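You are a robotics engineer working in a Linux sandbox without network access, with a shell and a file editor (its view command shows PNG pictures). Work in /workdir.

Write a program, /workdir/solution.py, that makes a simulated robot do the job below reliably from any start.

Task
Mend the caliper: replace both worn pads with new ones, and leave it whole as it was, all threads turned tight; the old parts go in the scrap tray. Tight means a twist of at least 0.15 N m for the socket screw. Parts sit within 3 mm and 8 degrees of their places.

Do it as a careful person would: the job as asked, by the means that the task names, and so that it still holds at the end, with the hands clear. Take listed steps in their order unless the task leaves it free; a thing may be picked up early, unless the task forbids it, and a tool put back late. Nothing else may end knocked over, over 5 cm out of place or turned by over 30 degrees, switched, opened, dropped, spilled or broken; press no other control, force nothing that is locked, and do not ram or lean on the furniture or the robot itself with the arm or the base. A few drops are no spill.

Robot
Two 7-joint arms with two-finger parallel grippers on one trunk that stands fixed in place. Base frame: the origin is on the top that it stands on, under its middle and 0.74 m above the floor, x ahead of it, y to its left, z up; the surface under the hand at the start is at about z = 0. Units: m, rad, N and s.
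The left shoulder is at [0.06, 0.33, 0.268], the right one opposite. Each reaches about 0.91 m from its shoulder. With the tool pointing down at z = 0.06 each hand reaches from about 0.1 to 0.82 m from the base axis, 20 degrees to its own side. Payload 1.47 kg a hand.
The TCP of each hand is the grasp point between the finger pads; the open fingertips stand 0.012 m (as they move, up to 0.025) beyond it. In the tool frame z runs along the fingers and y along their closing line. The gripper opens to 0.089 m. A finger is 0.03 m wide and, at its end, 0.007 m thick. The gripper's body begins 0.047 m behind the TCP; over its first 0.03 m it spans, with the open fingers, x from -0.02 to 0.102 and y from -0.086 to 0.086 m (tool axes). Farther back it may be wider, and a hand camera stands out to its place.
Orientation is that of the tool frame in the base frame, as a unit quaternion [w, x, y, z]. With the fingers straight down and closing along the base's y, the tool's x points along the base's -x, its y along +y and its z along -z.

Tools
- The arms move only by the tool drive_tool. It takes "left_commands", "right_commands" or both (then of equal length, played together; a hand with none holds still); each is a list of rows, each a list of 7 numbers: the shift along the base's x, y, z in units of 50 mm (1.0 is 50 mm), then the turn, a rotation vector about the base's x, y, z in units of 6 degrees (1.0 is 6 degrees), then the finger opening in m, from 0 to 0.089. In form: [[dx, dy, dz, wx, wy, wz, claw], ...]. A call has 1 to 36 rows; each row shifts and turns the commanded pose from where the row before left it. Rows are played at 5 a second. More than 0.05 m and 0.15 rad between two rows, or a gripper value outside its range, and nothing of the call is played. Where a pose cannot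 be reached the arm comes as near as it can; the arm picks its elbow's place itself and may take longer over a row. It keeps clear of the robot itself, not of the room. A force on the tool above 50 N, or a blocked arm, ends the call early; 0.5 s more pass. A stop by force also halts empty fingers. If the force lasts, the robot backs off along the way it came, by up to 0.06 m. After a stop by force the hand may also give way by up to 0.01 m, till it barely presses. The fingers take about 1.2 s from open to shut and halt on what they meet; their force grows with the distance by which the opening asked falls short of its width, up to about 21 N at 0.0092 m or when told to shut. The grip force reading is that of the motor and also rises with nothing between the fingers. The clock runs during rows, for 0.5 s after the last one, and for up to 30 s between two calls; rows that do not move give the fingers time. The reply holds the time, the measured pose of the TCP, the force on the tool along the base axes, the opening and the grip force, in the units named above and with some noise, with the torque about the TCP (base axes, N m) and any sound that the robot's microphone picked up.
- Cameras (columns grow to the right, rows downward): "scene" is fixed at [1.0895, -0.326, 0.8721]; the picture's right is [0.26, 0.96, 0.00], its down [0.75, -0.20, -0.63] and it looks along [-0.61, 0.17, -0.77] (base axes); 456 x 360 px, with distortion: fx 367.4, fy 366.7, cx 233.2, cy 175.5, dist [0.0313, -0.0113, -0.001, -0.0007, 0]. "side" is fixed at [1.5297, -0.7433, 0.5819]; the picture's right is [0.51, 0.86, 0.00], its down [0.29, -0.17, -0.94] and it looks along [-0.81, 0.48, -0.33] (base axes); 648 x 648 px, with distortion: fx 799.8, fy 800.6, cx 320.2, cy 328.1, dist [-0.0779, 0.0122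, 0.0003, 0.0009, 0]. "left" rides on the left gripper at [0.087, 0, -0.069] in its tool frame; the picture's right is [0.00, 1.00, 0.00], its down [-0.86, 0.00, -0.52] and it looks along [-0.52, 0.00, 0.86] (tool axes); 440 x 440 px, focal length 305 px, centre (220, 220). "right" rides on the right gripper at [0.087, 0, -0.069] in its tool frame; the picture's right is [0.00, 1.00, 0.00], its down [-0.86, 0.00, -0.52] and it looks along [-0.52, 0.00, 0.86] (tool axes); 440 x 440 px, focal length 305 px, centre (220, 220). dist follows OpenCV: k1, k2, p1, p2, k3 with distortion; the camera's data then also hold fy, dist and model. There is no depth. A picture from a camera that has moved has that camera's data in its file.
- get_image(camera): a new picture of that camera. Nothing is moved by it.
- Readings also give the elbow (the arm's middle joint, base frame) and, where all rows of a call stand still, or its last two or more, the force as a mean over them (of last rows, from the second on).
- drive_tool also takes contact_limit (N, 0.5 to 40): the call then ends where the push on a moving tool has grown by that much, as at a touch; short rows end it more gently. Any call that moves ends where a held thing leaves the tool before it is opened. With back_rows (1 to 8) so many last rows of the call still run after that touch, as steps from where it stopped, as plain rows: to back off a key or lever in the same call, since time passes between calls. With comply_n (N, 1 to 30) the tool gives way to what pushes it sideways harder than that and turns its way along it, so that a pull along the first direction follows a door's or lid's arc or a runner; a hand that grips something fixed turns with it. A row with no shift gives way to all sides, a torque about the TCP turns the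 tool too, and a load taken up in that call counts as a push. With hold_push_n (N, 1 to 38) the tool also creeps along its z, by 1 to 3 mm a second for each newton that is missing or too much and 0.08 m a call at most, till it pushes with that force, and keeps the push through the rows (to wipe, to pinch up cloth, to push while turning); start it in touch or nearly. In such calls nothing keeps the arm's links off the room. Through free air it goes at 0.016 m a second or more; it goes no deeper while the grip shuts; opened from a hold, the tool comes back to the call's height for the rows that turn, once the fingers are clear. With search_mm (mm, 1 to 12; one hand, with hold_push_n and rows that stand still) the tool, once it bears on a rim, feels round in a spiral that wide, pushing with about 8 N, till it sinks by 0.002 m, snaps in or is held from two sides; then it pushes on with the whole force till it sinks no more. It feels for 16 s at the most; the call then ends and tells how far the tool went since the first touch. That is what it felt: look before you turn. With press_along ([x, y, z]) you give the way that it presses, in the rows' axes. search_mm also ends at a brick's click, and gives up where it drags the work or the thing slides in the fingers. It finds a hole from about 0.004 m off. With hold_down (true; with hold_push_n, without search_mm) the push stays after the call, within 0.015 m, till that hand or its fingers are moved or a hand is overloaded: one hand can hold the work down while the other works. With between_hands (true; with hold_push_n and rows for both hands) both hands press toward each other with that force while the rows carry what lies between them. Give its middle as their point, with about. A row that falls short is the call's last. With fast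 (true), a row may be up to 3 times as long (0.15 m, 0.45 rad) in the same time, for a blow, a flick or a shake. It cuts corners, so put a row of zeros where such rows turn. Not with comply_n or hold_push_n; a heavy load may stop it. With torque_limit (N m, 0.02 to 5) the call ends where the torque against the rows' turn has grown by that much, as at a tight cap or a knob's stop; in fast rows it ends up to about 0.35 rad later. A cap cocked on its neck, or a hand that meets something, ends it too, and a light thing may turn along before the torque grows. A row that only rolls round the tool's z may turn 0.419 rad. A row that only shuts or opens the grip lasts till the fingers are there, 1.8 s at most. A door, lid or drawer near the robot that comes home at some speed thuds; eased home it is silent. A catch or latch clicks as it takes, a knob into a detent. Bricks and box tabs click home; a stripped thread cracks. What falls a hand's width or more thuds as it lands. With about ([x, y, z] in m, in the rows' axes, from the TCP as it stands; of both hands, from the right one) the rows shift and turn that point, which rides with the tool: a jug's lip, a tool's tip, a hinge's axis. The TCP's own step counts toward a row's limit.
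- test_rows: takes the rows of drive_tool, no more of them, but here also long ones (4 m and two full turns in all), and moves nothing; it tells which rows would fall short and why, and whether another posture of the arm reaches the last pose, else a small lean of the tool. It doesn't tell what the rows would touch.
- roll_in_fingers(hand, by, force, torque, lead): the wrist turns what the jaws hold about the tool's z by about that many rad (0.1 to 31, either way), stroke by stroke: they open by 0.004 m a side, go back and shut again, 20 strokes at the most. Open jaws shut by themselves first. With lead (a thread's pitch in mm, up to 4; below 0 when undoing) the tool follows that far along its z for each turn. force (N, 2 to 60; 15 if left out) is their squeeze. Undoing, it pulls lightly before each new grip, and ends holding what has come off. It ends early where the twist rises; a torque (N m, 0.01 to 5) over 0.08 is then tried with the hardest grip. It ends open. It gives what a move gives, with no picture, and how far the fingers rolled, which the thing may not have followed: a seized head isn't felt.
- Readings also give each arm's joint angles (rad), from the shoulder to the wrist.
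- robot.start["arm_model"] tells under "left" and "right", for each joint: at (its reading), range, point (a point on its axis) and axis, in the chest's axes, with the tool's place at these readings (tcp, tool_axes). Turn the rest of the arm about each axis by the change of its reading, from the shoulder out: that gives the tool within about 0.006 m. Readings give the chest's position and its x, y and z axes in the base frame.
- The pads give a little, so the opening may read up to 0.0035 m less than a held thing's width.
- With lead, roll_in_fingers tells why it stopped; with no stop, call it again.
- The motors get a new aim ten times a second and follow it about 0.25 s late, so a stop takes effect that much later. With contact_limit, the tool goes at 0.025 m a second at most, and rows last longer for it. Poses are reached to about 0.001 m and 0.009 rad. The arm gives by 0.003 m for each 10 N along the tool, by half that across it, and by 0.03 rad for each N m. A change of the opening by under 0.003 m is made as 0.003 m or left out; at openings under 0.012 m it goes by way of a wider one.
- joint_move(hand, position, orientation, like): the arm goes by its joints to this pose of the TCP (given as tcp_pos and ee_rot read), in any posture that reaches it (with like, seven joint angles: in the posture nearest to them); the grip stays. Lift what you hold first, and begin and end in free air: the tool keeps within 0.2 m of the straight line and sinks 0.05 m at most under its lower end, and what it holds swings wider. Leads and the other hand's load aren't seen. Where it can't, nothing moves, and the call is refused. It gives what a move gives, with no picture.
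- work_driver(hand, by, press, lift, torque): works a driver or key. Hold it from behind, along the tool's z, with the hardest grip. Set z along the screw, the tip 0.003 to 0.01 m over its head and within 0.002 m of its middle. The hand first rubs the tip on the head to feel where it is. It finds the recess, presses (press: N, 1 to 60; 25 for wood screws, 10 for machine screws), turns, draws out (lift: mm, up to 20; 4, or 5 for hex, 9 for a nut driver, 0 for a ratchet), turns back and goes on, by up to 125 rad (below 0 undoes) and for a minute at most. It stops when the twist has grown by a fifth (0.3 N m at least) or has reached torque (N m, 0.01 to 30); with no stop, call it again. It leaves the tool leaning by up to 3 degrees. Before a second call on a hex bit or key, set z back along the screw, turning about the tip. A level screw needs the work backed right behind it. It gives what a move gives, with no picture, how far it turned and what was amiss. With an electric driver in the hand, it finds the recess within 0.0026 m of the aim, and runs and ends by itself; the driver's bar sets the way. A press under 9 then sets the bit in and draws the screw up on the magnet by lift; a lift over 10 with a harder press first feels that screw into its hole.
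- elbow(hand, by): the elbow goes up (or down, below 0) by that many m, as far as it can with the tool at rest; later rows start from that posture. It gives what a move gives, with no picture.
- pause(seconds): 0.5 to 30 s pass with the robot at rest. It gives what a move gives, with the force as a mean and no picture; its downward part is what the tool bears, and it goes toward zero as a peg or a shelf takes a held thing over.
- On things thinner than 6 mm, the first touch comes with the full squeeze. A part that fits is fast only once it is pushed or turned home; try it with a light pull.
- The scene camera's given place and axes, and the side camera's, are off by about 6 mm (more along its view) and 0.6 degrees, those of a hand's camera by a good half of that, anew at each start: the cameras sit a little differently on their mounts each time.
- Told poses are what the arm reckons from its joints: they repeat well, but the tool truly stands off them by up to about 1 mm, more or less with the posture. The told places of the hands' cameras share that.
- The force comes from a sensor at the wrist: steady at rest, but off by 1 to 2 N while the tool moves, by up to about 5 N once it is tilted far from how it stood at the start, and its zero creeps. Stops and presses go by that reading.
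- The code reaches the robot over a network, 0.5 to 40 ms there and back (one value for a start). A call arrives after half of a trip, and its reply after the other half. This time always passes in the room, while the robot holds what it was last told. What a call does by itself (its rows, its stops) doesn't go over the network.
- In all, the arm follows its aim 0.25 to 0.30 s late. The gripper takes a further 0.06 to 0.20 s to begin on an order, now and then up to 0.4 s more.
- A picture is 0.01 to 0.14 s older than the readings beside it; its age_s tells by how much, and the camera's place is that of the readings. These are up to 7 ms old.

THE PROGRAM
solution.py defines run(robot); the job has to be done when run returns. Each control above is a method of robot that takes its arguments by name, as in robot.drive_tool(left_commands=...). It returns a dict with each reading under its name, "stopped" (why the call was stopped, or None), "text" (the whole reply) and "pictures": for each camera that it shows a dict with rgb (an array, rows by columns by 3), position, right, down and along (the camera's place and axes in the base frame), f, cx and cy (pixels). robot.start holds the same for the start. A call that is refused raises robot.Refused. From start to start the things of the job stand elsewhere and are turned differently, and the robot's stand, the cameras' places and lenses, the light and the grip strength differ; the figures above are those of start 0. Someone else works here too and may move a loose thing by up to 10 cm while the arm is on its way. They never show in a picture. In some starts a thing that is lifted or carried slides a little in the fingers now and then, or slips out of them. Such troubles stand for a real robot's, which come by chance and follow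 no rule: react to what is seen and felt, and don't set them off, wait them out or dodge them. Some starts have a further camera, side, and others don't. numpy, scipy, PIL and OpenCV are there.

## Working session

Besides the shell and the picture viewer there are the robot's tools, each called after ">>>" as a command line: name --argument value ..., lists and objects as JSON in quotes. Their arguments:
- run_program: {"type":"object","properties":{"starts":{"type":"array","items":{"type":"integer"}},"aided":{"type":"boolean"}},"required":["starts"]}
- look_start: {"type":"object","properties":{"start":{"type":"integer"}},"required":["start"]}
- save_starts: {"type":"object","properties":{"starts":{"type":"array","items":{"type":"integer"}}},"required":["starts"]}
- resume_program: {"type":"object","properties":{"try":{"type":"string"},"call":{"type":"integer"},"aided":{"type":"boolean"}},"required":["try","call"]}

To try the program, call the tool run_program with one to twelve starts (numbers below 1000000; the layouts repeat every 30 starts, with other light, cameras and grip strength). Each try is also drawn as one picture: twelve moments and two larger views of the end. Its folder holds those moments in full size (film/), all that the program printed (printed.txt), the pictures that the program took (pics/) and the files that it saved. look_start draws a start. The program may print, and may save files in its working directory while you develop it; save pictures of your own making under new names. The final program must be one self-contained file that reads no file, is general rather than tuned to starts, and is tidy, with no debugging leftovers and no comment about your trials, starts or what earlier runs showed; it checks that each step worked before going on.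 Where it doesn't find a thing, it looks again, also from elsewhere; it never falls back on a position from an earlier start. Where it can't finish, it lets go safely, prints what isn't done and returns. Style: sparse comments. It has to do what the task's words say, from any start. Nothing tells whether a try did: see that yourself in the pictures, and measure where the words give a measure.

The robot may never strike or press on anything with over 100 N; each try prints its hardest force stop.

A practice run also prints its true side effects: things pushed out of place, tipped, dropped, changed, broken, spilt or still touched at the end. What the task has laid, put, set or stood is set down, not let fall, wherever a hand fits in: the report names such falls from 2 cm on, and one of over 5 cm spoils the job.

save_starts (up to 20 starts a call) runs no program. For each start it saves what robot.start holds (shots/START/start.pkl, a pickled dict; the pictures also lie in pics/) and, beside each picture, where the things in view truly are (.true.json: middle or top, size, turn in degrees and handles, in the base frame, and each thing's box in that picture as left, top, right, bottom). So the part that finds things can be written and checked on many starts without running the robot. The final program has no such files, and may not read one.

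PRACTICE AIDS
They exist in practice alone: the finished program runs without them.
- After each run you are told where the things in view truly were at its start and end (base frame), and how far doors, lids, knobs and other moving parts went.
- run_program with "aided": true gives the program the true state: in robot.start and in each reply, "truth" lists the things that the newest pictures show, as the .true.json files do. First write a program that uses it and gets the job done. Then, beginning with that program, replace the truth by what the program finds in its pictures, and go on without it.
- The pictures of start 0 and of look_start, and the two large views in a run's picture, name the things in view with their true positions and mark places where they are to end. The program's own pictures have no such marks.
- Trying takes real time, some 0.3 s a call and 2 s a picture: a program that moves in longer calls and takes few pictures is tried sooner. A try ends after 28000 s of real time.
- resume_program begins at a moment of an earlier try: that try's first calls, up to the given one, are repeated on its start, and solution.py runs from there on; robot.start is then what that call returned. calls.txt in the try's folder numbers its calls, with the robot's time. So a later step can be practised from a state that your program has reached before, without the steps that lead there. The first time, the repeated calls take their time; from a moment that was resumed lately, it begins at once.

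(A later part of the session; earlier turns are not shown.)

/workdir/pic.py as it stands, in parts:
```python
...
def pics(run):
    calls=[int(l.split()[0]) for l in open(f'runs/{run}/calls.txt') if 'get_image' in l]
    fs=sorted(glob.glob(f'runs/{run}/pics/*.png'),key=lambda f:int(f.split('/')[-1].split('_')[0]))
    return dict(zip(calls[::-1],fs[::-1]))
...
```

```bash
cd /workdir && cat src/70_screws.py src/80_job.py; cat e17.py devtail.py
```

```text
# ---------------------------------------------------------------- screws

PITCH, THREAD, SOCKET = 1.25 * MM, 7.3 * MM, 4.3 * MM
HEAD_TOP, BAR_TOP = 0.128, 0.1285
TIGHT = 0.35


class Fitter(Keeper):
    """Turns the screws with the key, stroke by stroke, and follows them by the depth of its tip."""

    def head(self, end):
        """The top of a screw's head when it is home."""
        return at(self.things['caliper'].pose, (0, end * 0.058, HEAD_TOP))

    def sweep(self, head, hold):
        """The widest range of the key's yaw, in whole sixths of a turn, that the arm can follow over a head."""
        step, good = rad(5), []
        for yaw in np.arange(72) * step:
            postures = [self.arm.posture(flat(*head[:2], yaw, head[2] + h) @ inv(hold), roll=2.73) for h in (0, 0.03)]
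            good.append(all(p is not None for p in postures) and self.room(postures[:1], 0.018) > 0.008)
        count, first = max((len(list(itertools.takewhile(bool, good[k:] + good[:k]))), k) for k in range(72))
        middle, half = (first + (count - 1) / 2) * step, np.clip((count - 1) // 12, 0, 5) * np.pi / 6
        return middle - half, middle + half

    def take_key(self):
        if self.held:
            return
        key, heads = self.things['key'], [self.head(end) for end in (-1, 1)]
        choice = []
        for grip in sorted(GRIPS[KEY], key=lambda grip: grip.cost):
            if all(grip.cost <= other.cost for other in choice) and self.reaches(key.pose @ grip.tool, grip) is not None:
                span = min(np.ptp(self.sweep(head, inv(grip.tool))) for head in heads)
                choice += [grip._replace(cost=grip.cost + max(4 - span, 0))] * int(span > 1)
        if not choice:
            raise Trouble('the key cannot be worked on the screws')
        self.take(key, lambda: [(0, key.pose)], choice)

    def return_key(self, square=False):
        """Puts the key into its holder; if square, turned as it stood at first."""
        key, holder = self.things['key'], self.things['holder']
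        for _ in range(4):
            if key.base is holder and not (square and abs(key.pose[:3, 0] @ holder.pose[:3, 0]) > 0.35):
                return
            if not self.held:
                self.take(key, lambda: self.homes(key)[holder])
            self.bring_home(key)
            if not key.base:
                break
        raise Trouble('the key is not back in its holder')

    def key_at(self, point, yaw):
        return flat(*point[:2], yaw, point[2]) @ inv(self.hold)

    def tip(self, tool):
        return at(tool, self.hold[:3, 3])

    def key_yaw(self, near):
        return near + wrap(yaw_of(self.arm.aim @ self.hold) - near)

    def arc(self, point, start, end, step=0.41):
        """Steps that turn the key on its tip; they may be long only as far as the hand just rolls."""
        tool = inv(self.hold)
        rolls = norm(tool[:2, 2]) < np.sin(rad(12.5))
        step = min(step, max(0.14, rolls * 1.5 * MM / max(norm(tool[:2, 3]), MM)))
        count = max(int(np.ceil(abs(end - start) / step)), 1)
        return [(self.key_at(point, yaw), 0) for yaw in np.linspace(start, end, count + 1)[1:]]

    def press(self, steps, **options):
        """Plays steps while the key is pushed down."""
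        arm = self.arm
        done = arm.play(steps, hold_push_n=5, press_along=[0, 0, -1], **options)
        arm.aim = raised(arm.aim, arm.pose[2, 3] - arm.aim[2, 3] - done * 1.5 * MM)
        self.check_hold()

    def hop(self, point, height):
        """Lifts the key's tip to height and takes it over to point."""
        arm = self.arm
        way = [arm.aim, raised(arm.aim, max(height - self.tip(arm.aim)[2], 0))]
        way += [self.key_at(np.r_[point[:2], z], self.key_yaw(0)) for z in (height, point[2])]
        arm.play([step for A, B in zip(way, way[1:]) for step in arm.leg(A, B) + [(B, 0)]])
        self.check_move()

    def feel(self, point, gap):
        """Touches down on a point from gap above it. Gives how much higher the tip came to rest."""
        arm = self.arm
        self.hop(point + Z * gap, HEAD_TOP + 0.017)
        arm.settle(arm.aim, self.hold[:3, 3], MM)
        free = arm.force[2]
        for rows in (8, 5, 5):
            self.press([(arm.aim, 0)] * rows)
            trace('felt', self.tip(arm.pose)[2] - point[2], arm.force, free)
            if arm.force[2] > free + 1.7:
                break
        return self.tip(arm.pose)[2] - point[2]

    def feel_screw(self, end, bearing):
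        """Feels the key's length on the bar and then the rim of a screw's head. Gives how far that stands out."""
        arm, caliper = self.arm, self.things['caliper']
        longer = self.feel(at(caliper.pose, (0, end * 0.026, BAR_TOP)), 0.005)
        self.hold = inv(arm.pose) @ raised(arm.pose @ self.hold, -longer)
        return self.feel(self.head(end) - turn(Z * bearing) @ caliper.pose[:3, 1] * end * 0.0047, THREAD + 0.006)

    def show_key(self, end, way):
        """Takes the key to where the caliper is in sight and the tip shows against the bench. False if it can't."""
        arm, caliper = self.arm, self.things['caliper']
        over_bar = at(caliper.pose, (0, end * 0.026, BAR_TOP + 0.03))
        inward = (self.things['leaflet'].pose - caliper.pose)[:3, 3] * [1, 1, 0]
        spots = at(caliper.pose, sorted(grid(X, Y, 0.12, 0.02), key=norm) + Z * (BAR_TOP + 0.022))
        spots += inward / norm(inward) * 0.04
        marks = at(caliper.pose, CALIPER.edges[::8, :3])
        for yaw in np.linspace(*self.sweep(self.head(end), self.hold)[::way], 20):
            for spot in spots if arm.posture(self.key_at(over_bar, yaw), roll=2.75) is not None else ():
                T = self.key_at(spot, yaw)
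                eye, rays = at(T, CAMERA_IN_TOOL[:3, 3]), at(inv(T @ CAMERA_IN_TOOL), marks)
                behind = eye + (spot - eye) * eye[2] / (eye - spot)[2] + grid(X, Y, 0.02, 0.02)
                bare = not hidden(eye, behind, placed(caliper.pose, CALIPER.boxes)).any()
                seen = (np.abs(rays[:, 0]) < 0.7 * rays[:, 2]) & (rays[:, 1] < 0.1 * rays[:, 2] + np.abs(rays[:, 0]))
                route = bare and seen.mean() > 0.5 and self.route(T, arm.opening)
                if route:
                    self.travel(T, route=route)
                    return True
        return False

    def ready_key(self, end, way):
        """Sights the key and the caliper, and gives the key's sweep. Grips the key anew if it has slid far."""
        for _ in range(8):
            self.take_key()
            if self.show_key(end, way):
                view = self.arm.view()
                self.gauge(view)
                self.locate(self.things['caliper'], view)
                slide = gap_between(inv(self.grasp.tool), self.hold)
                first, last = self.sweep(self.head(end), self.hold)
                if -0.009 < slide[2] < 0.013 and abs(slide[4]) < 0.08 and first < last:
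                    return first, last
            self.return_key()
        raise Trouble('the key does not stay put in the fingers')

    def draw_key(self, height):
        """Draws the key up till its tip is at height, working it loose if it binds."""
        arm = self.arm
        for wiggle in (0.05, -0.1, 0.1, -0.1, 0.1, 0):
            free = arm.move(raised(arm.aim, max(height - self.tip(arm.aim)[2], 0)), 0.004, contact_limit=10)
            self.check_hold()
            if free and self.tip(arm.pose)[2] > height - 1.5 * MM:
                return
            trace('BINDS', free, arm.force, arm.moment, self.tip(arm.pose)[2] - height)
            arm.aim = raised(arm.aim, arm.pose[2, 3] - arm.aim[2, 3])
            if not free:
                arm.play(self.arc(self.tip(arm.aim) - Z * MM, self.key_yaw(0), self.key_yaw(0) + wiggle) * 2)
        raise Trouble('the key is stuck in a screw')

    def stroke(self, head, rise, start, end, step, **options):
        """Sets the key into a head that stands at rise and turns it. Gives the rise that its tip then tells."""
        arm = self.arm
        over = head + Z * (rise + 0.0035)
        self.draw_key(max(over[2], self.tip(arm.pose)[2] + 0.003))
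        trace('  drawn', (self.tip(arm.pose) - head) * 1000, arm.force)
        back = self.arc(self.tip(arm.aim), self.key_yaw((start + end) / 2), start)
        arm.play(back + arm.leg(back[-1][0], self.key_at(over, start)))
        self.check_move()
        arm.settle(arm.aim, self.hold[:3, 3], 0.7 * MM)
        trace('  poised', (self.tip(arm.pose) - over) * 1000, arm.force, arm.moment)
        self.press([(arm.aim, 0)] * 3 + self.arc(over, start, end, step), **options)
        trace('stroke', (self.tip(arm.pose) - head) * 1000 + [0, 0, 4.3], arm.force, arm.moment, arm.joints[[2, 6]], arm.stopped)
        return self.tip(arm.pose)[2] - head[2] + SOCKET

    def ease(self, way):
        """Turns the key back against the way it was turned, till it no longer twists the screw."""
        arm = self.arm
        for _ in range(8):
            if -way * arm.moment[2] > 0.08:
                arm.play(self.arc(self.tip(arm.aim), self.key_yaw(0), self.key_yaw(0) - way * 0.04) * 2)
                trace('eased', arm.moment)

    def tighten(self, head, end):
        """Goes on turning a seated screw in small steps. True once the twist is well over what is asked."""
        arm = self.arm
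        yaw, twist = self.key_yaw(end + 2.6), 0
        while twist < TIGHT and yaw > end - 0.1:
            steps = self.arc(np.r_[head[:2], self.tip(arm.aim)[2]], yaw, yaw - 0.1, 0.05)
            self.press(steps + steps[-1:] * 2)
            twist, yaw = arm.moment[2], yaw - 0.1
            trace('tighten', twist, self.tip(arm.pose)[2] - head[2] + SOCKET)
        self.ease(-1)
        return twist >= TIGHT

    def run_out(self, head, rise, first, last):
        """Undoes a screw till it rises no more or catches at the end of its thread. False if the key misses."""
        gain = (last - first) / (2 * np.pi) * PITCH
        left, risen = THREAD - rise + PITCH, 0
        while left > 0 or risen > 0.75 * gain or rise < THREAD - 0.002:
            if min(left - PITCH, THREAD - rise) > gain + MM:
                told = self.stroke(head, rise, first, last, 0.41)
            else:
                told = self.stroke(head, rise, first, last, 0.15, torque_limit=0.15)
                if self.arm.stopped:
                    self.ease(1)
                    return told > THREAD - 0.002
            if not -0.0028 < told - rise < gain + 0.0024 or left < -3 * PITCH:
                return False
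            told = np.clip(told, rise, min(rise + gain + 0.5 * MM, THREAD))
            left, risen, rise = left - gain, told - rise, told
        return True

    def run_in(self, head, rise, first, last):
        """Does a screw up till it is tight, or till the key misses or the screw won't go on. True if tight."""
        gain, idle = (first - last) / (2 * np.pi) * PITCH, 0
        while idle < 2 * PITCH:
            near = rise - idle < gain + 0.6 * MM
            told = self.stroke(head, rise, first, last, 0.14 if near else 0.41, torque_limit=0.15)
            if not -0.002 - gain < told - rise < 0.0027:
                break
            idle, rise = (0, told) if told < rise - 0.3 * MM else (idle + gain, rise)
            if self.arm.stopped and (rise - idle > 0.002 or self.tighten(head, last)):
                return rise - idle <= 0.002
        return False

    def work_screw(self, end, undo):
        """Turns a screw out till it is free of its thread, or in till it is tight."""
        way, run = (1, self.run_out) if undo else (-1, self.run_in)
        done, best, fumbles = False, -np.inf, 0
        while fumbles < len(FUMBLES) - 1:
            first, last = self.ready_key(end, -way if done else way)[::way]
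            rise = self.feel_screw(end, 0.5 * fumbles)
            if not -0.002 < rise < THREAD + 0.003:
                fumbles += 3
                continue
            best, fumbles = (way * rise, 0) if way * rise > best + 0.5 * MM else (best, fumbles + 1)
            if done and (rise > THREAD + (-0.8 if fumbles else 0.3) * MM if undo else rise < 0.9 * MM):
                return self.draw_key(HEAD_TOP + 0.025)
            done = run(self.head(end) + FUMBLES[fumbles] * 1.3, rise, first, last)
            self.draw_key(HEAD_TOP + 0.023)
            if fumbles % 4 == 3 and not done:
                self.return_key()
        self.draw_key(HEAD_TOP + 0.025)
        raise Unturned('a screw could not be turned ' + ('out' if undo else 'tight'))

# ---------------------------------------------------------------- the job

class Job(Fitter):
    def prepare(self):
        self.things, self.near = {}, []
        self.find_caliper()
        self.find_leaflet()
        self.calibrate()
        caliper = self.things['caliper']
        self.add('bar', BAR, BAR_SEAT, caliper)
        _, holder, rack = (self.find(name) for name in ('tray', 'holder', 'rack'))
        rack.shape, holder.shape = RACK, HOLDER
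        self.add('key', KEY, KEY_IN_HOLDER, holder)
        for k in (0, 1):
            self.add(f'new pad {k + 1}', NEW_PAD, PADS_IN_RACK[k], rack)
            self.add(f'worn pad {k + 1}', WORN_PAD, PAD_SEATS[k], caliper)
            self.add(f'spring {k + 1}', SPRING, SPRING_SEATS[k], caliper)

    def set_aside(self, name):
        part = self.things[name]
        if part.base or part.pose[2, 3] > 0.01:
            self.put(None, self.take(part, lambda: self.free_places(part)), 0.02, 0.008)

    def take_off_bar(self):
        try:
            self.set_aside('bar')
        except Stuck:
            for end in (-1, 1):
                self.work_screw(end, True)
            raise

    def scrap(self, name):
        pad, tray = self.things[name], self.things['tray']
        if pad.base is not tray:
            choice = [grip for grip in PAD_GRIPS if grip.width > 0.02]
            place = self.take(pad, lambda: self.tray_places((56, 46, 36, 20)), choice)
            self.put(tray, inv(tray.pose) @ place, 0.045, 0.03)
        elif pad.fell:
            pad.fell = False
            self.take(pad, lambda: self.homes(pad)[tray], self.pinches(pad))
            self.restore(pad)
        view = self.look(tray.pose[:3, 3], 0.33)
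        if view:
            moved, others = self.locate(tray, view), self.boxes(pad)
            _, T = search(WORN_PAD, yawed(pad.pose, (-8, 0, 8)), [view], 0.018, others)
            pad.pose, share = refine(WORN_PAD, T, [view], STANDING, others)
            trace('in tray', share)
            if moved or share < 0.3:
                self.lose(pad, 'may have missed the tray')

    def fit(self, name, seats, entry, slack=3.5 * MM):
        """Puts a part into one of the seats, which are given in the caliper's frame."""
        part, caliper = self.things[name], self.things['caliper']
        for tries_left in range(3, -1, -1):
            if part.base is caliper:
                misses = [gap_between(caliper.pose @ seat, part.pose) for seat in seats]
                trace('fitted', name, min(misses, key=norm))
                if any(norm(miss[:3]) < 2.6 * MM and norm(miss[3:]) < rad(6) for miss in misses):
                    return
            if tries_left:
                place = self.take(part, lambda: [(0, caliper.pose @ seat) for seat in seats])
                seat = min(seats, key=lambda seat: norm(gap_between(caliper.pose @ seat, place)))
                self.put(caliper, seat, entry, slack)
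        raise Trouble(f'the {name} does not sit right')

    def fit_pad(self, k):
        pad = self.things[f'new pad {k + 1}']
        self.fit(pad.name, self.pad_seats(pad, self.things['caliper'], NEW_PAD_SEATS), 0.054)

    def fit_spring(self, k):
        caliper = self.things['caliper']
        pad = min((inv(caliper.pose) @ t.pose for t in self.things.values() if t.shape is NEW_PAD),
                  key=lambda T: norm(T[:3, 3] - SPRING_SEATS[k][:3, 3]))
        x, y, _ = at(pad, Z * 0.06)
        seat = SPRING_SEATS[k].copy()
        seat[:2, 3] = x, (y + seat[1, 3]) / 2
        self.fit(f'spring {k + 1}', [seat, seat @ spin(Z * np.pi)], 0.022)

    def fit_screw(self, k):
        """Looks for a screw in its hole in the bar, and puts it there if it is not."""
        name, caliper = f'screw {k + 1}', self.things['caliper']
        if name not in self.things:
            self.add(name, SCREW, SCREW_SEATS[k], caliper)
        screw = self.things[name]
        view = screw.base and self.look(screw.pose[:3, 3], 0.2)
        if view:
            screw.pose, share = sight(SCREW, screw.pose, view, spread_of(4, 4, 1, 1, 1, 1), self.boxes(screw))
            trace('screw', share, gap_between(caliper.pose @ SCREW_SEATS[k], screw.pose))
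            if share < 0.4:
                screw.pose = self.falls.get('bar', screw.pose)
                self.lose(screw, 'is not in the bar')
        self.fit(name, yawed(SCREW_SEATS[k], np.arange(0, 360, 10)), 0.02)

    def do_up(self, k):
        try:
            self.work_screw(2 * k - 1, False)
        except Unturned:
            self.return_key()
            self.fit_screw(k)
            raise

    def steps(self):
        both = (0, 1)
        return ([(f'undo screw {k + 1}', partial(self.work_screw, 2 * k - 1, True)) for k in both]
                + [('put the key down', self.return_key), ('take off the bar', self.take_off_bar)]
                + [(f'take off spring {k + 1}', partial(self.set_aside, f'spring {k + 1}')) for k in both]
                + [(f'scrap worn pad {k + 1}', partial(self.scrap, f'worn pad {k + 1}')) for k in both]
                + [(f'fit new pad {k + 1}', partial(self.fit_pad, k)) for k in both]
                + [(f'fit spring {k + 1}', partial(self.fit_spring, k)) for k in both]
                + [('fit the bar', partial(self.fit, 'bar', [BAR_SEAT, BAR_SEAT @ spin(Z * np.pi)], 0.02, 0.005))]
                + [(f'tighten screw {k + 1}', partial(self.do_up, k)) for k in both]
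                + [('put the key back', partial(self.return_key, True))])

    def attempt(self, step):
        """Does a step. Where it fails, puts things in order and tries again."""
        troubles, self.shunned = [], []
        while True:
            try:
                if troubles and 'key' in self.things:
                    self.recover()
                return step()
            except (Trouble, self.robot.Refused) as trouble:
                troubles.append(str(trouble))
                trace('TROUBLE', trouble)
                if len(troubles) > 11 or troubles.count(troubles[-1]) > 4:
                    raise

    def withdraw(self):
        """Sets down what the hand still holds and takes the hand up, clear of the work."""
        arm = self.arm
        with suppress(Trouble, self.robot.Refused):
            if self.held:
                self.rise(0.2, 0.01)
                self.bring_home(self.held)
        if self.held:
            arm.move(raised(arm.aim, -arm.aim[2, 3]), 0.01, contact_limit=5)
            arm.grip(self.grasp.claw)
        arm.move(raised(arm.aim, max(0.24 - arm.aim[2, 3], 0)), 0.02)


def run(robot):
    job = Job(robot)
    steps = [('find the things', job.prepare)] + job.steps()
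    undone = [name for name, _ in steps]
    for name, step in steps:
        try:
            job.attempt(step)
            undone.remove(name)
        except (Trouble, robot.Refused) as trouble:
            print(f'Could not {name}: {trouble}.')
            if not job.leave_strays():
                break
    print(f'Not done: {", ".join(undone)}.' if undone else 'Both pads are replaced and both screws are tight.')
    job.withdraw()
_D = dict(rows=None, job=None, plan=set(), rng=None)
_lift, _play = Job.lift, Arm.play
def lift(self, part, grip):
    step = _LAST.get('step'); _D['job'] = self; _D['rows'] = None
    if step in _D['plan']:
        _D['plan'].discard(step); _D['rows'] = int(_D['rng'].integers(9, 28))
    return _lift(self, part, grip)
def play(self, steps, **options):
    job = _D['job']
    if _D['rows'] is None or not job.held or 'hold_push_n' in options or options.get('contact_limit') == 5:
        _D['rows'] = None
        return _play(self, steps, **options)
    if len(steps) <= _D['rows'] or options:
        _D['rows'] = max(_D['rows'] - len(steps), 0)
        return _play(self, steps, **options)
    k, _D['rows'] = _D['rows'], None
    _play(self, steps[:k] + [(T, job.grasp.width + 0.004) for T, _ in (steps[k:] + steps[-1:] * 4)[:4]])
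    trace('FORCED DROP', job.held.name, self.pose[:3, 3])
    _play(self, [(self.aim, self.claw)] * 2 + [(self.aim, 0)] * 3)
    if self.opening < job.grasp.width - 0.004:
        self.stopped = 'the held thing left the tool'
        return False
    return _play(self, (steps[k:] + steps[-1:] * 4)[4:])
Job.lift, Arm.play = lift, play
def run(robot):
    rng = _D['rng'] = np.random.default_rng(int(abs(robot.start['left_tcp_pos'][0]) * 1e4 + abs(robot.start['pictures']['scene']['position'][0]) * 1e6))
    carries = np.array([0, 13, 3, 12, 4, 5, 10, 11, 6, 7, 8, 9]); w = np.array([2, 2, 1.5, 1.5, 1, 1, 1, 1, 1, 1, 1.2, 1.2])
    _D['plan'] = set(map(int, rng.choice(carries, 3, replace=False, p=w / w.sum())))
    dev_run(robot)

# ---- development only
import pickle, base64, traceback, time as _time
np.set_printoptions(precision=4, suppress=True, linewidth=200)
_LAST = {}
def trace(*a):
    out = []
    for x in a:
        if isinstance(x, np.ndarray) and x.shape == (6,): x = np.round(x * 1000, 1)
        if isinstance(x, (float, np.floating)): x = round(float(x), 4)
        if isinstance(x, str) and x.startswith('stopped in row'): x = x[:70].replace('the force on the tool changed by as m', 'TOUCH')
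        out.append(x)
    head = '[%d %.0fs]' % (_LAST.get('n', 0), _LAST.get('t', 0))
    with open('log.txt', 'a') as f: print(head, *out, file=f)
    if str(a[0]) in ('TROUBLE', 'FORCED DROP') and _LAST.get('said') != str(out):
        _LAST['said'] = str(out); print(head, *out)
class Spy:
    def __init__(s, robot, extra=None):
        s._r = robot; s.Refused = robot.Refused; s.start = dict(extra or {}); s.start.update(robot.start)
        if extra: s.start['pictures'] = extra['pictures']
    def __getattr__(s, k):
        f = getattr(s._r, k)
        def g(**kw):
            r = f(**kw); _LAST['n'] = _LAST.get('n', 0) + 1; _LAST['t'] = r.get('t', _LAST.get('t', 0))
            for t in (r.get('truth') or []) if k == 'get_image' else []:
                if 'centre' in t:
                    key = (t['name'], tuple(t['centre']), t.get('yaw'))
                    if key not in _LAST.setdefault('seen', set()):
                        _LAST['seen'].add(key); _LAST['n'] > 16 and trace('     TRUE', t['name'], t['centre'], t.get('yaw'), t.get('size'))
            ex = [l for l in r['text'].split('\n') if l and not l.startswith(('left_', 'right_', 'chest', 't:', 'stops so far', 'hardest press', 'left joints', 'right joints'))]
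            hp = [l for l in r['text'].split('\n') if l.startswith('hardest press')]
            if hp and hp != _LAST.get('hp'): _LAST['hp'] = hp; trace('TROUBLE', 'ARM PRESS', hp[0])
            if ex and k != 'get_image': trace('  <%s>' % k, ' | '.join(ex)[:330].replace('the force on the tool changed by as much as was asked; the commanded pose now lies on the row\'s line, as far along as the tool got', 'TOUCH'))
            return r
        return g
SHAPES = {k: v for k, v in globals().items() if isinstance(v, Shape)}
def save_state(job, tag):
    name = lambda s: next(k for k, v in SHAPES.items() if v is s)
    st = dict(n=_LAST['n'], side=job.arm.side, mount=job.arm.mount, home=job.arm.home, claw=job.arm.claw, aim=job.arm.aim,
              things=[(t.name, name(t.shape), t.pose, t.base and t.base.name) for t in job.things.values()],
              seats={t.name: [(b.name, T) for b, T in t.seats] for t in job.things.values()}, lost=[t.name for t in job.things.values() if t.lost], held=job.held and job.held.name, hold=job.hold, grasp=tuple(getattr(job, 'grasp', ()) or ()), tag=tag,
              start={k: (v if k != 'pictures' else dict.fromkeys(v)) for k, v in job.robot.start.items() if k in ('arm_model', 'pictures')})
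    pickle.dump(st, open('state_%03d.pkl' % _LAST['n'], 'wb')); trace('STATE', tag)
def load_state(cls, robot, blob):
    st = pickle.loads(base64.b64decode(blob)); _LAST['n'] = st['n']
    job = cls(Spy(robot, st['start'])); job.arm = a = [a for a in job.arms if a.side == st['side']][0]
    a.mount, a.home, a.claw, a.aim = st['mount'], st['home'], st['claw'], st['aim']
    for n, s, T, b in st['things']: job.add(n, SHAPES[s], T)
    for n, s, T, b in st['things']: job.things[n].base = b and job.things[b]
    job.held, job.hold = st['held'] and job.things[st['held']], st['hold']
    for t in job.things.values():
        t.seats = [(job.things[b], T) for b, T in st['seats'][t.name]] if 'seats' in st else [(t.base, inv(t.base.pose) @ t.pose)] if t.base else []
    for n in st.get('lost', ()): job.things[n].lost = True
    if len(st['grasp']) == 5: job.grasp = Grip(*st['grasp'])
    return job, st['tag']

def dev_run(robot, stop=99):
    if 'BLOB' in globals():
        job, tag = load_state(Job, robot, BLOB); first = 0 if isinstance(tag, str) else tag
    else:
        job = Job(Spy(robot)); job.attempt(job.prepare); first = 0; save_state(job, 0)
        for t in job.things.values(): trace(t.name, t.pose[:3, 3], np.degrees(yaw_of(t.pose)))
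    try:
        for k, (name, step) in list(enumerate(job.steps()))[first:stop]:
            trace('=====', k, name); _LAST['step'] = k; job.attempt(step); save_state(job, k + 1)
        job.withdraw(); print('ALL DONE')
    except Exception:
        trace(traceback.format_exc()); print(traceback.format_exc()[-300:]); job.arm.view(); job.fixed_views()
```

```bash
cd /workdir && python3 build.py final && ls runs | tail -15; cat lg.sh rg.sh pic.py off.py t41.py; sed -n 1,40p t30.py; cat t64.py
```

```text
2002 lines
078_start262
078_start276
079_start241
081_start257
081_start263
081_start264
081_start265
081_start266
081_start267
081_start268
081_start270
081_start271
081_start272
081_start273
081_start277
#!/bin/bash
# condensed log
grep -v -e '> stopped.*TOUCH' -e '   drawn' -e 'TRUE \(leaflet\|brake cal\|pad holder\|scrap tray\|key holder\)' $(ls runs/$1/log.txt runs/$1/printed.txt 2>/dev/null | head -1) | sed -E 's/ \[0\.[0-9]+, 0\.[0-9]+, 0\.[0-9]+\]$//; s/stopped in row [0-9]+ \(\w+ hand\): TOUCHu/T/; s/  +/ /g' | cut -c1-${2:-170}
#!/bin/bash
./lg.sh $1 ${4:-230} | awk -v a=$2 -v b=$3 '{ if ($1 ~ /^\[[0-9]+$/) { n=substr($1,2)+0 } if (n>=a && n<=b) print }'
import sys,glob
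def pics(run):
    calls=[int(l.split()[0]) for l in open(f'runs/{run}/calls.txt') if 'get_image' in l]
    fs=sorted(glob.glob(f'runs/{run}/pics/*.png'),key=lambda f:int(f.split('/')[-1].split('_')[0]))
    return dict(zip(calls[::-1],fs[::-1]))
if __name__=='__main__':
    from mont import mont
    P=pics(sys.argv[1]); mont([P[int(c)] for c in sys.argv[4:]],'v/a.png',int(sys.argv[2]),float(sys.argv[3]))
from t41 import *
import t30
t30.trace=lambda *a:None
np.set_printoptions(precision=2,suppress=True,linewidth=200)
def full(run,n):
    job=offline(run,n); st=pickle.load(open(f'runs/{run}/state_{n:03d}.pkl','rb'))
    s=pickle.load(open(sorted(glob.glob('shots/*/start.pkl'))[0],'rb')); s=dict(s); s['arm_model']=st['start']['arm_model']
    class R: start=s; Refused=Exception
    job.robot=R; job.arms=[Arm(R,k) for k in ('left','right')]; a=job.arm=[a for a in job.arms if a.side==st['side']][0]
    a.mount,a.home,a.claw,a.aim=st['mount'],st['home'],st['claw'],st['aim']; a.pose=a.aim; a.joints=a.posture(a.aim,roll=3); job.strays=set(); job.shunned=[]; job.hold=job.grasp=None
    return job
from t30 import *
import t30,time
t30.trace=print
def offline(run,n):
    st=pickle.load(open(f'runs/{run}/state_{n:03d}.pkl','rb'))
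    job=object.__new__(Job); job.things={}; job.held=None
    for n,s,T,b in st['things']: job.add(n,globals()[s],T)
    for n,s,T,b in st['things']: job.things[n].base=b and job.things[b]
    for t in job.things.values(): t.seats=[(job.things[b],T) for b,T in st['seats'][t.name]]
    return job
if __name__=='__main__':
    shape=FIRST_LOOKS['rack'][0]; v,_=getview('051_start164',22,0.089)
    print(sight(shape,flat(0.7196,-0.4673,rad(82.98)),v,STANDING,[])[1])
    job=offline('051_start173',99); key=job.things['key']; key.lost=True; key.base=None
    views=[getview('051_start173',c,0.089)[0] for c in (266,268,271)]
    for dz in (0.003,-0.02):
        key.pose=flat(*job.head(1)[:2],rad(100),HEAD_TOP+dz); t=time.time()
        f=job.spot(key,key.pose[:3,3]*[1,1,0],0.15,views); print(f[:2],at(f[2],KEY.middle),f[2][:3,2],time.time()-t)
    ims=[overlay(v,KEY,f[2],(0,0,440,440),1) for v in views]
    Image.fromarray(np.hstack(ims)).save('v/a.png')
import sys,glob,pickle,json
src=''.join(open(f).read() for f in sorted(glob.glob('src/*.py'))); exec(src)
def trace(*a): pass
from pic import pics
from PIL import Image
def getview(run,call,opening=0.0177):
    st=pickle.load(open(sorted(glob.glob(f'runs/{run}/state_*.pkl'))[0],'rb'))
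    f=pics(run)[call]; d=json.load(open(f[:-4]+'.json')); d['rgb']=np.array(Image.open(f))
    tool=camera_pose(d)@inv(pose((0.00115,-0.0004,0))@CAMERA_IN_TOOL)
    return View(d,st['mount'],placed(tool,finger_boxes(opening))),tool
def overlay(view,shape,T,crop,s):
    x0,y0,x1,y1=crop
    im=cv2.resize(np.uint8(np.sqrt(view.rgb[y0:y1,x0:x1]/255)*255),None,fx=s,fy=s,interpolation=cv2.INTER_CUBIC)
    if shape is not None:
        p,uv,n=view.edges_of(shape,T,[])
        for u,v in uv: cv2.circle(im,(int((u-x0+.5)*s),int((v-y0+.5)*s)),2,(255,0,0),-1)
    return im
if __name__=='__main__':
    ims=[]
    for run,call in (('042_start156',32),('042_start156',85),('042_start156',137),('042_start157',32)):
        try: v,tool=getview(run,call)
        except KeyError: print(list(pics(run))[-20:]); continue
        ims.append(overlay(v,KEY,tool@inv(min(GRIPS[KEY],key=lambda g:g.cost).tool),(175,200,275,430),5))
    Image.fromarray(np.hstack(ims)).save('v/a.png')
from t41 import *
import t30,re
t30.trace=lambda *a:None
s=open('src_v13/20_shapes.py').read(); exec(s[s.index('def pad_shape'):s.index('# x runs')].replace('pad_shape','old_shape'))
OLD={'worn':old_shape('brown',7.5),'new':old_shape('blue',13.8)}; NEW={'worn':WORN_PAD,'new':NEW_PAD}
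rows=[]
for f in sorted(glob.glob('runs/06[29]*/log.txt')+glob.glob('runs/07*/log.txt')):
    run=f.split('/')[1]
    for l in open(f):
        m=re.match(r'\[(\d+) \d+s\] hunt ((worn|new) pad \d) ([\d.]+) ([\d.]+) (\w+) \[(.*?)\] (\[\[.*)',l)
        if not m or float(m[5])<0.58: continue
        n=int(m[1]); S=[int(x[x.index('state_')+6:-4]) for x in glob.glob(f'runs/{run}/state_*.pkl')]
        if not S: continue
        job=offline(run,max([x for x in S if x<n] or [min(S)])); job.things[m[2]].lost=True
        views=[getview(run,c,0.089)[0] for c in sorted(c for c in pics(run) if c<=n)[-3:]]
        u,_,vt=np.linalg.svd(np.array(eval(m[8])).T); T=pose(np.array(m[7].split(),float),u@vt)@pose(-OLD[m[3]].middle)
        out=[]
        for sh in (OLD[m[3]],NEW[m[3]]):
            T2,share=refine(sh,T,views,spread_of(2,2,2,3,3,3),job.boxes(),pose(at(T,sh.middle)))
            out+=[share,scan(sh,[T2],np.zeros((1,3)),views,job.boxes(),MM)[0]]
        rows.append(out); print(run,n,m[2],m[6],'lining up' if T[2,1]>0.5 else '',np.round(out,2))
print(np.mean(rows,0))
```

```bash
cd /workdir && ./rg.sh 081_start271 20 150 260 | grep -v travel | head -60; python3 -c "
from pic import pics
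print(sorted(c for c in pics('081_start271') if c<150))"
```

```text
[22 28s] find holder 1 0.8109 [ 0.2143 -0.0835 0. ] [0.93, 0.32] [ 0.2154 -0.085 ] -24.3453
[24 31s] find rack 1 0.6266 [ 0.1493 -0.2185 0. ] [0.87, 0.46] [ 0.1584 -0.2191] -44.6118
[24 31s] STATE 0
[24 31s] caliper [ 0.2833 -0.4245 0. ] 135.223
[24 31s] leaflet [ 0.4587 -0.268 0. ] -45.0
[24 31s] bar [ 0.2833 -0.4245 0.109 ] 135.223
[24 31s] tray [ 0.6398 -0.5617 -0.0003] 121.5852
[24 31s] holder [ 0.2154 -0.085 0.0001] -24.3453
[24 31s] rack [ 0.1584 -0.2191 -0.0008] -44.6118
[24 31s] key [ 0.1835 -0.0706 0.006 ] 65.6547
[24 31s] new pad 1 [ 0.1366 -0.2411 0.005 ] -44.6118
[24 31s] worn pad 1 [ 0.3004 -0.4072 0.038 ] 135.223
[24 31s] spring 1 [ 0.3002 -0.4074 0.09 ] 135.223
[24 31s] new pad 2 [ 0.1713 -0.206 0.0051] -44.6118
[24 31s] worn pad 2 [ 0.2661 -0.4417 0.038 ] -44.777
[24 31s] spring 2 [ 0.2663 -0.4416 0.09 ] 135.223
[24 31s] ===== 0 undo screw 1
[24 31s] take key 0.018 [ 0. 0. -1.] [ 0.1835 -0.0706 0.006 ]
[27 35s] locate holder 0.8899 [-0.1 0.4 0.6 1.9 -0.8 0.8]
[27 35s] inspect key 0.84 [ 0.6 -0.6 0.5 -7.4 -6. -0.9]
[29 36s] locate holder 0.8276 [-0.3 0. -0.6 -0.8 0.8 -1.7]
[29 36s] inspect key 0.7982 [-0.7 1. 0. 9.3 7.8 0.1]
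[29 36s] settle [ 0.3598 0.6824 -0.3206]
[30 37s] settle [-0.4209 -0.7956 -0.6204]
[31 38s] settle [-0.6209 0.4044 0.4796]
[32 39s] settle [ 1.0791 -0.5956 -0.5204]
[35 44s] gripped 0.0177 [-0.2 -1. -0.6 1.4 -3.1 -0.9] [-0.19 -0.55 0. ]
[39 51s] <drive_tool> heard: thud
[39 51s] FORCED DROP key [ 0.2634 -0.2338 0.213 ]
[40 54s] TROUBLE the key has slipped out of the fingers
[51 66s] spot key [(0.0, 0.0), (0.16, 0.08), (0.68, 0.36), (0.46, 0.35), (0.55, 0.26), (0.51, 0.34), (0.66, 0.38), (0.79, 0.42)]
[59 91s] spot key [(0.0, 0.0), (0.65, 0.36), (0.49, 0.39), (0.54, 0.27)]
[59 91s] hunt key 0.6486 0.3634 None [ 0.2359 -0.2398 0.0066] [[-0.72, 0.7, -0.0], [-0.05, -0.05, 1.0], [0.7, 0.71, 0.07]]
[65 108s] spot key [(0.0, 0.0), (0.32, 0.21), (0.4, 0.28), (0.34, 0.33), (0.42, 0.31), (0.36, 0.37), (0.44, 0.37), (0.84, 0.49)]
[74 128s] spot key [(0.0, 0.0), (0.61, 0.31), (0.44, 0.35), (0.5, 0.25), (0.35, 0.39), (0.69, 0.43), (0.57, 0.43), (0.5, 0.49)]
[74 128s] hunt key 0.6888 0.4327 None [ 0.2486 -0.2509 0.0291] [[-0.49, 0.6, 0.63], [0.4, -0.49, 0.78], [0.77, 0.64, -0.0]]
[82 150s] spot key [(0.0, 0.0), (0.4, 0.31), (0.36, 0.4)]
[89 164s] spot key [(0.0, 0.0), (0.25, 0.14), (0.47, 0.34), (0.32, 0.35), (0.34, 0.31), (0.43, 0.43)]
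[97 184s] spot key [(0.0, 0.0), (0.98, 0.5), (0.62, 0.31), (0.32, 0.38), (1.06, 0.62), (0.31, 0.3), (0.81, 0.53), (1.04, 0.61)]
[104 200s] spot key [(0.0, 0.0), (0.82, 0.41), (0.57, 0.36), (0.7, 0.3), (0.3, 0.35), (0.64, 0.39), (0.53, 0.37)]
[104 200s] hunt key 0.8176 0.4118 None [ 0.2344 -0.2463 0.0059] [[-0.66, 0.75, -0.0], [-0.05, -0.04, 1.0], [0.75, 0.66, 0.07]]
[110 214s] spot key [(0.0, 0.0), (0.48, 0.35), (0.5, 0.44), (0.47, 0.36), (0.35, 0.38)]
[118 233s] spot key [(0.0, 0.0), (0.29, 0.16), (0.45, 0.32), (0.32, 0.36), (0.48, 0.32), (0.34, 0.36), (0.79, 0.56), (0.81, 0.48)]
[125 251s] spot key [(0.0, 0.0), (0.74, 0.45), (0.49, 0.4), (0.73, 0.43), (0.93, 0.61), (0.6, 0.44), (0.93, 0.5)]
[125 251s] hunt key 0.9337 0.5 None [ 0.3058 -0.201 0.024 ] [[-0.0, 0.63, 0.77], [-0.66, 0.58, -0.48], [-0.75, -0.51, 0.41]]
[132 270s] spot key [(0.0, 0.0), (0.73, 0.4), (0.43, 0.43), (0.53, 0.36), (0.87, 0.52)]
[138 286s] spot key [(0.0, 0.0), (0.71, 0.38), (0.41, 0.26), (0.68, 0.36), (0.49, 0.38), (1.07, 0.66)]
[138 286s] hunt key 1.0745 0.6555 None [ 0.3049 -0.2099 0.0455] [[0.1, -0.99, -0.01], [-0.61, -0.07, 0.79], [-0.79, -0.07, -0.61]]
[145 305s] spot key [(0.0, 0.0), (0.61, 0.44), (0.37, 0.24)]
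[145 305s] TROUBLE no grip suits the key
[146 314s] TROUBLE no grip suits the key
[146 314s] TROUBLE no grip suits the key
[146 314s] TROUBLE no grip suits the key
[146 314s] TROUBLE no grip suits the key
[146 314s] Traceback (most recent call last):
 File "solution.py", line 2100, in dev_run
 trace('=====', k, name); _LAST['step'] = k; job.attempt(step); save_state(job, k + 1)
 ~~~~~~~~~~~^^^^^^
 File "solution.py", line 2001, in attempt
 self.recover()
[6, 7, 8, 10, 12, 14, 16, 18, 22, 24, 27, 29, 45, 49, 51, 54, 56, 59, 61, 63, 65, 69, 73, 74, 78, 80, 82, 85, 87, 89, 93, 95, 97, 99, 102, 104, 106, 109, 110, 114, 116, 118, 120, 124, 125, 128, 130, 132, 134, 136, 138, 141, 143, 145, 147, 148, 149]
```

```bash
cd /workdir && python3 pic.py 081_start271 3 1 45 49 51 54 56 59 134 136 138
```

```text
(no output)
```

View /workdir/v/a.png

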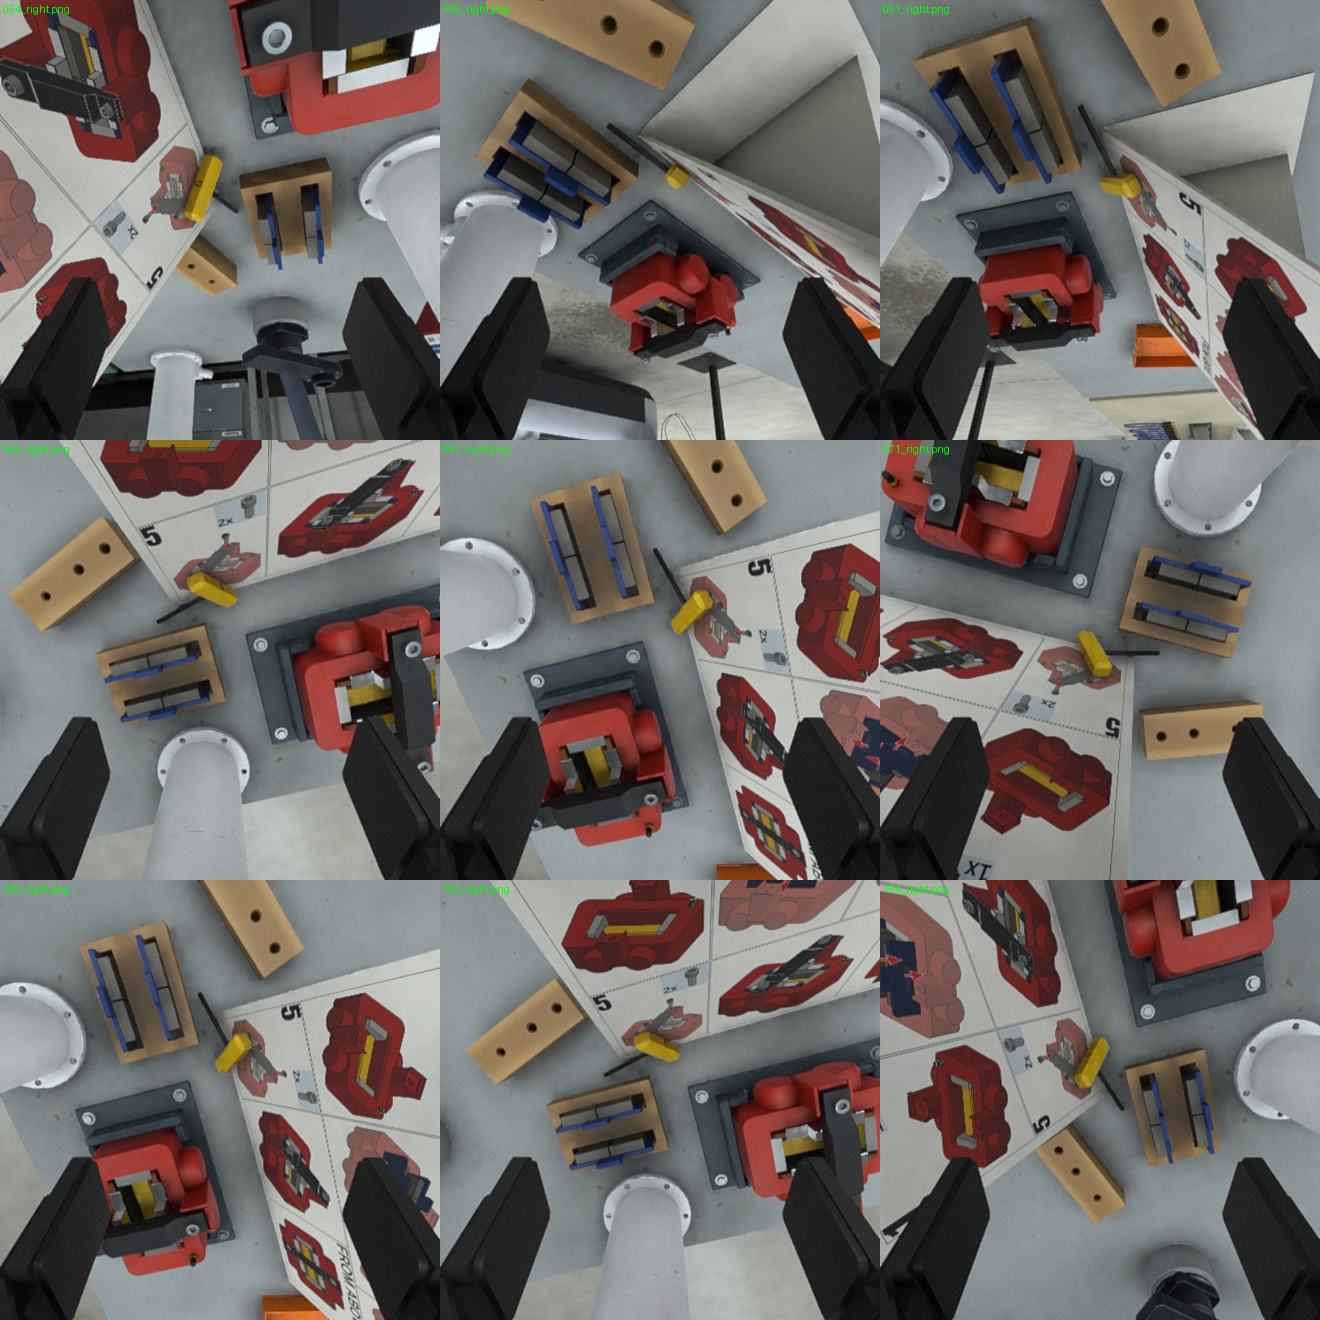

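```bash
cd /workdir && ./rg.sh 081_start257 490 540 220 | grep -v travel | head -24; python3 -c "
from pic import pics
print(sorted(c for c in pics('081_start257') if 490<c<560))"; ./rg.sh 081_start268 25 70 220 | grep -v travel | head -40; python3 -c "
from pic import pics
print(sorted(c for c in pics('081_start268') if 20<c<90))"
```

```text
[492 921s] lowered bar -0.001 Tch [-0.5 -0.2 -1.5] [ 0. 0. -1. -1.3 0.7 -3.4]
[495 923s] locate caliper 0.8788 [ 0.1 0. -0.1 -0.7 -0.5 0.6]
[495 923s] inspect bar 0.7852 [ 0.2 -0.2 -0.4 -2.4 -2.7 -0. ]
[495 923s] fitted bar [ 0.3 -0.2 -0.4 -3.7 -2. -3.4]
[495 923s] STATE 13
[495 923s] ===== 13 tighten screw 1
[495 923s] take key 0.018 [ 0. 0. -1.] [0.1458 0.0918 0.0067]
[498 927s] locate holder 0.7248 [-0.1 0.7 -0.1 2.9 -1. -0.6]
[498 927s] inspect key 0.744 [-1.3 2.3 0. 6.8 -6.5 5.4]
[500 928s] locate holder 0.7537 [-0. -0.3 -0.3 1.7 -1.4 -0.6]
[500 928s] inspect key 0.7364 [ 0.2 -1.1 -0.6 -12.3 -3.7 1.9]
[503 933s] gripped 0.0181 [ 0.4 -0.2 -0.3 2.8 3.3 2.9] [-0.17 -0.55 0.84]
[506 939s] <drive_tool> heard: thud
[506 939s] FORCED DROP key [0.3167 0.1208 0.1934]
[507 941s] TROUBLE the key has slipped out of the fingers
[515 952s] spot key [(0.0, 0.0), (0.28, 0.17), (0.28, 0.17), (0.64, 0.3), (0.75, 0.34), (0.59, 0.4), (0.86, 0.6)]
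[521 972s] spot key [(0.0, 0.0), (0.16, 0.09), (0.56, 0.39)]
[521 972s] hunt key 0.5623 0.3913 None [0.5415 0.1503 0.0475] [[0.76, 0.65, 0.0], [0.65, -0.76, 0.0], [0.0, -0.0, -1.0]]
[527 987s] spot key [(0.0, 0.0), (0.26, 0.14), (0.26, 0.14), (0.79, 0.48), (0.42, 0.3), (0.15, 0.2)]
[537 1009s] spot key [(0.0, 0.0), (0.73, 0.39), (0.43, 0.13)]
[537 1009s] hunt key 0.7341 0.3876 None [0.2798 0.1295 0.0062] [[-0.62, 0.78, -0.0], [-0.05, -0.04, 1.0], [0.78, 0.62, 0.07]]
[495, 498, 500, 511, 513, 515, 517, 519, 521, 523, 525, 527, 529, 533, 537, 539, 541, 543, 545, 547, 549, 551, 553, 555, 557, 559]
[27 36s] locate holder 0.6055 [ 0.1 -0.6 -0.1 -0.1 0.4 1. ]
[27 36s] inspect key 0.864 [-0.5 -0.2 0. -2. 6. 0.7]
[29 37s] locate holder 0.5616 [ 0.5 0.5 -0.4 1. -1.1 -0.7]
[29 37s] inspect key 0.8716 [ 0.5 0.8 0.1 7.9 -5.9 0.3]
[29 37s] settle [ 0.5268 0.5336 -0.4713]
[32 42s] gripped 0.0177 [ 0. 0.1 -0. -2.3 0.9 -1.6] [ 0.31 -0.03 -0.11]
[35 49s] <drive_tool> heard: thud
[35 49s] FORCED DROP key [0.5508 0.4878 0.1801]
[36 51s] <drive_tool> heard: thud
[36 51s] TROUBLE the key has slipped out of the fingers
[44 65s] survey holder 0.3828 0.6024 [-67.2 -20.2 0.6 0.9 0.5 -0.5]
[44 65s] spot key [(0.0, 0.0), (0.27, 0.15), (1.54, 0.8), (1.01, 0.38)]
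[53 84s] spot key [(0.0, 0.0), (0.25, 0.15), (1.3, 0.6), (0.05, 0.18), (1.0, 0.32), (0.09, 0.22), (0.37, 0.37)]
[53 84s] hunt key 1.2951 0.6012 None [0.6094 0.4502 0.0075] [[0.74, 0.67, 0.0], [-0.05, 0.05, 1.0], [0.67, -0.74, 0.07]]
[53 84s] take key 0.07 [ 0. -0.7 -0.72] [0.5884 0.5505 0.006 ]
[56 100s] locate key 0.5155 [-0. -0.3 -0.6 2.5 1.9 -0.6]
[56 100s] searched key 0.5093 [ 0.2 -0.7 -0.5 3.7 3.3 3.5]
[59 104s] searched key 0.8908 [-1.1 -0.7 0.1 0.1 0.1 4. ]
[62 108s] locate key 0.5634 [ 2.7 -1.3 -0.3 0.3 2.5 6. ]
[65 112s] gripped 0.07 [ 0.2 0.6 0.6 -2. -1. -2.2] [-0.2 -0.25 0.4 ]
[68 115s] gauge wide 0 0.4951 0.703 [-2.1 2.9 2.1 30.6 25.7 0.4]
[68 115s] gauge key 0.703 [ 3.5 -0.4 2.1 -2. -40. 0.4] 0.07
[68 115s] SLID
[22, 24, 27, 29, 40, 42, 44, 47, 49, 53, 56, 59, 62, 68, 72, 81, 86]
```

```bash
cd /workdir && python3 pic.py 081_start257 3 1 511 513 515 529 533 537 && cp v/a.png v/b.png && python3 pic.py 081_start268 3 1 27 29 40 42 44 68
```

```text
(no output)
```

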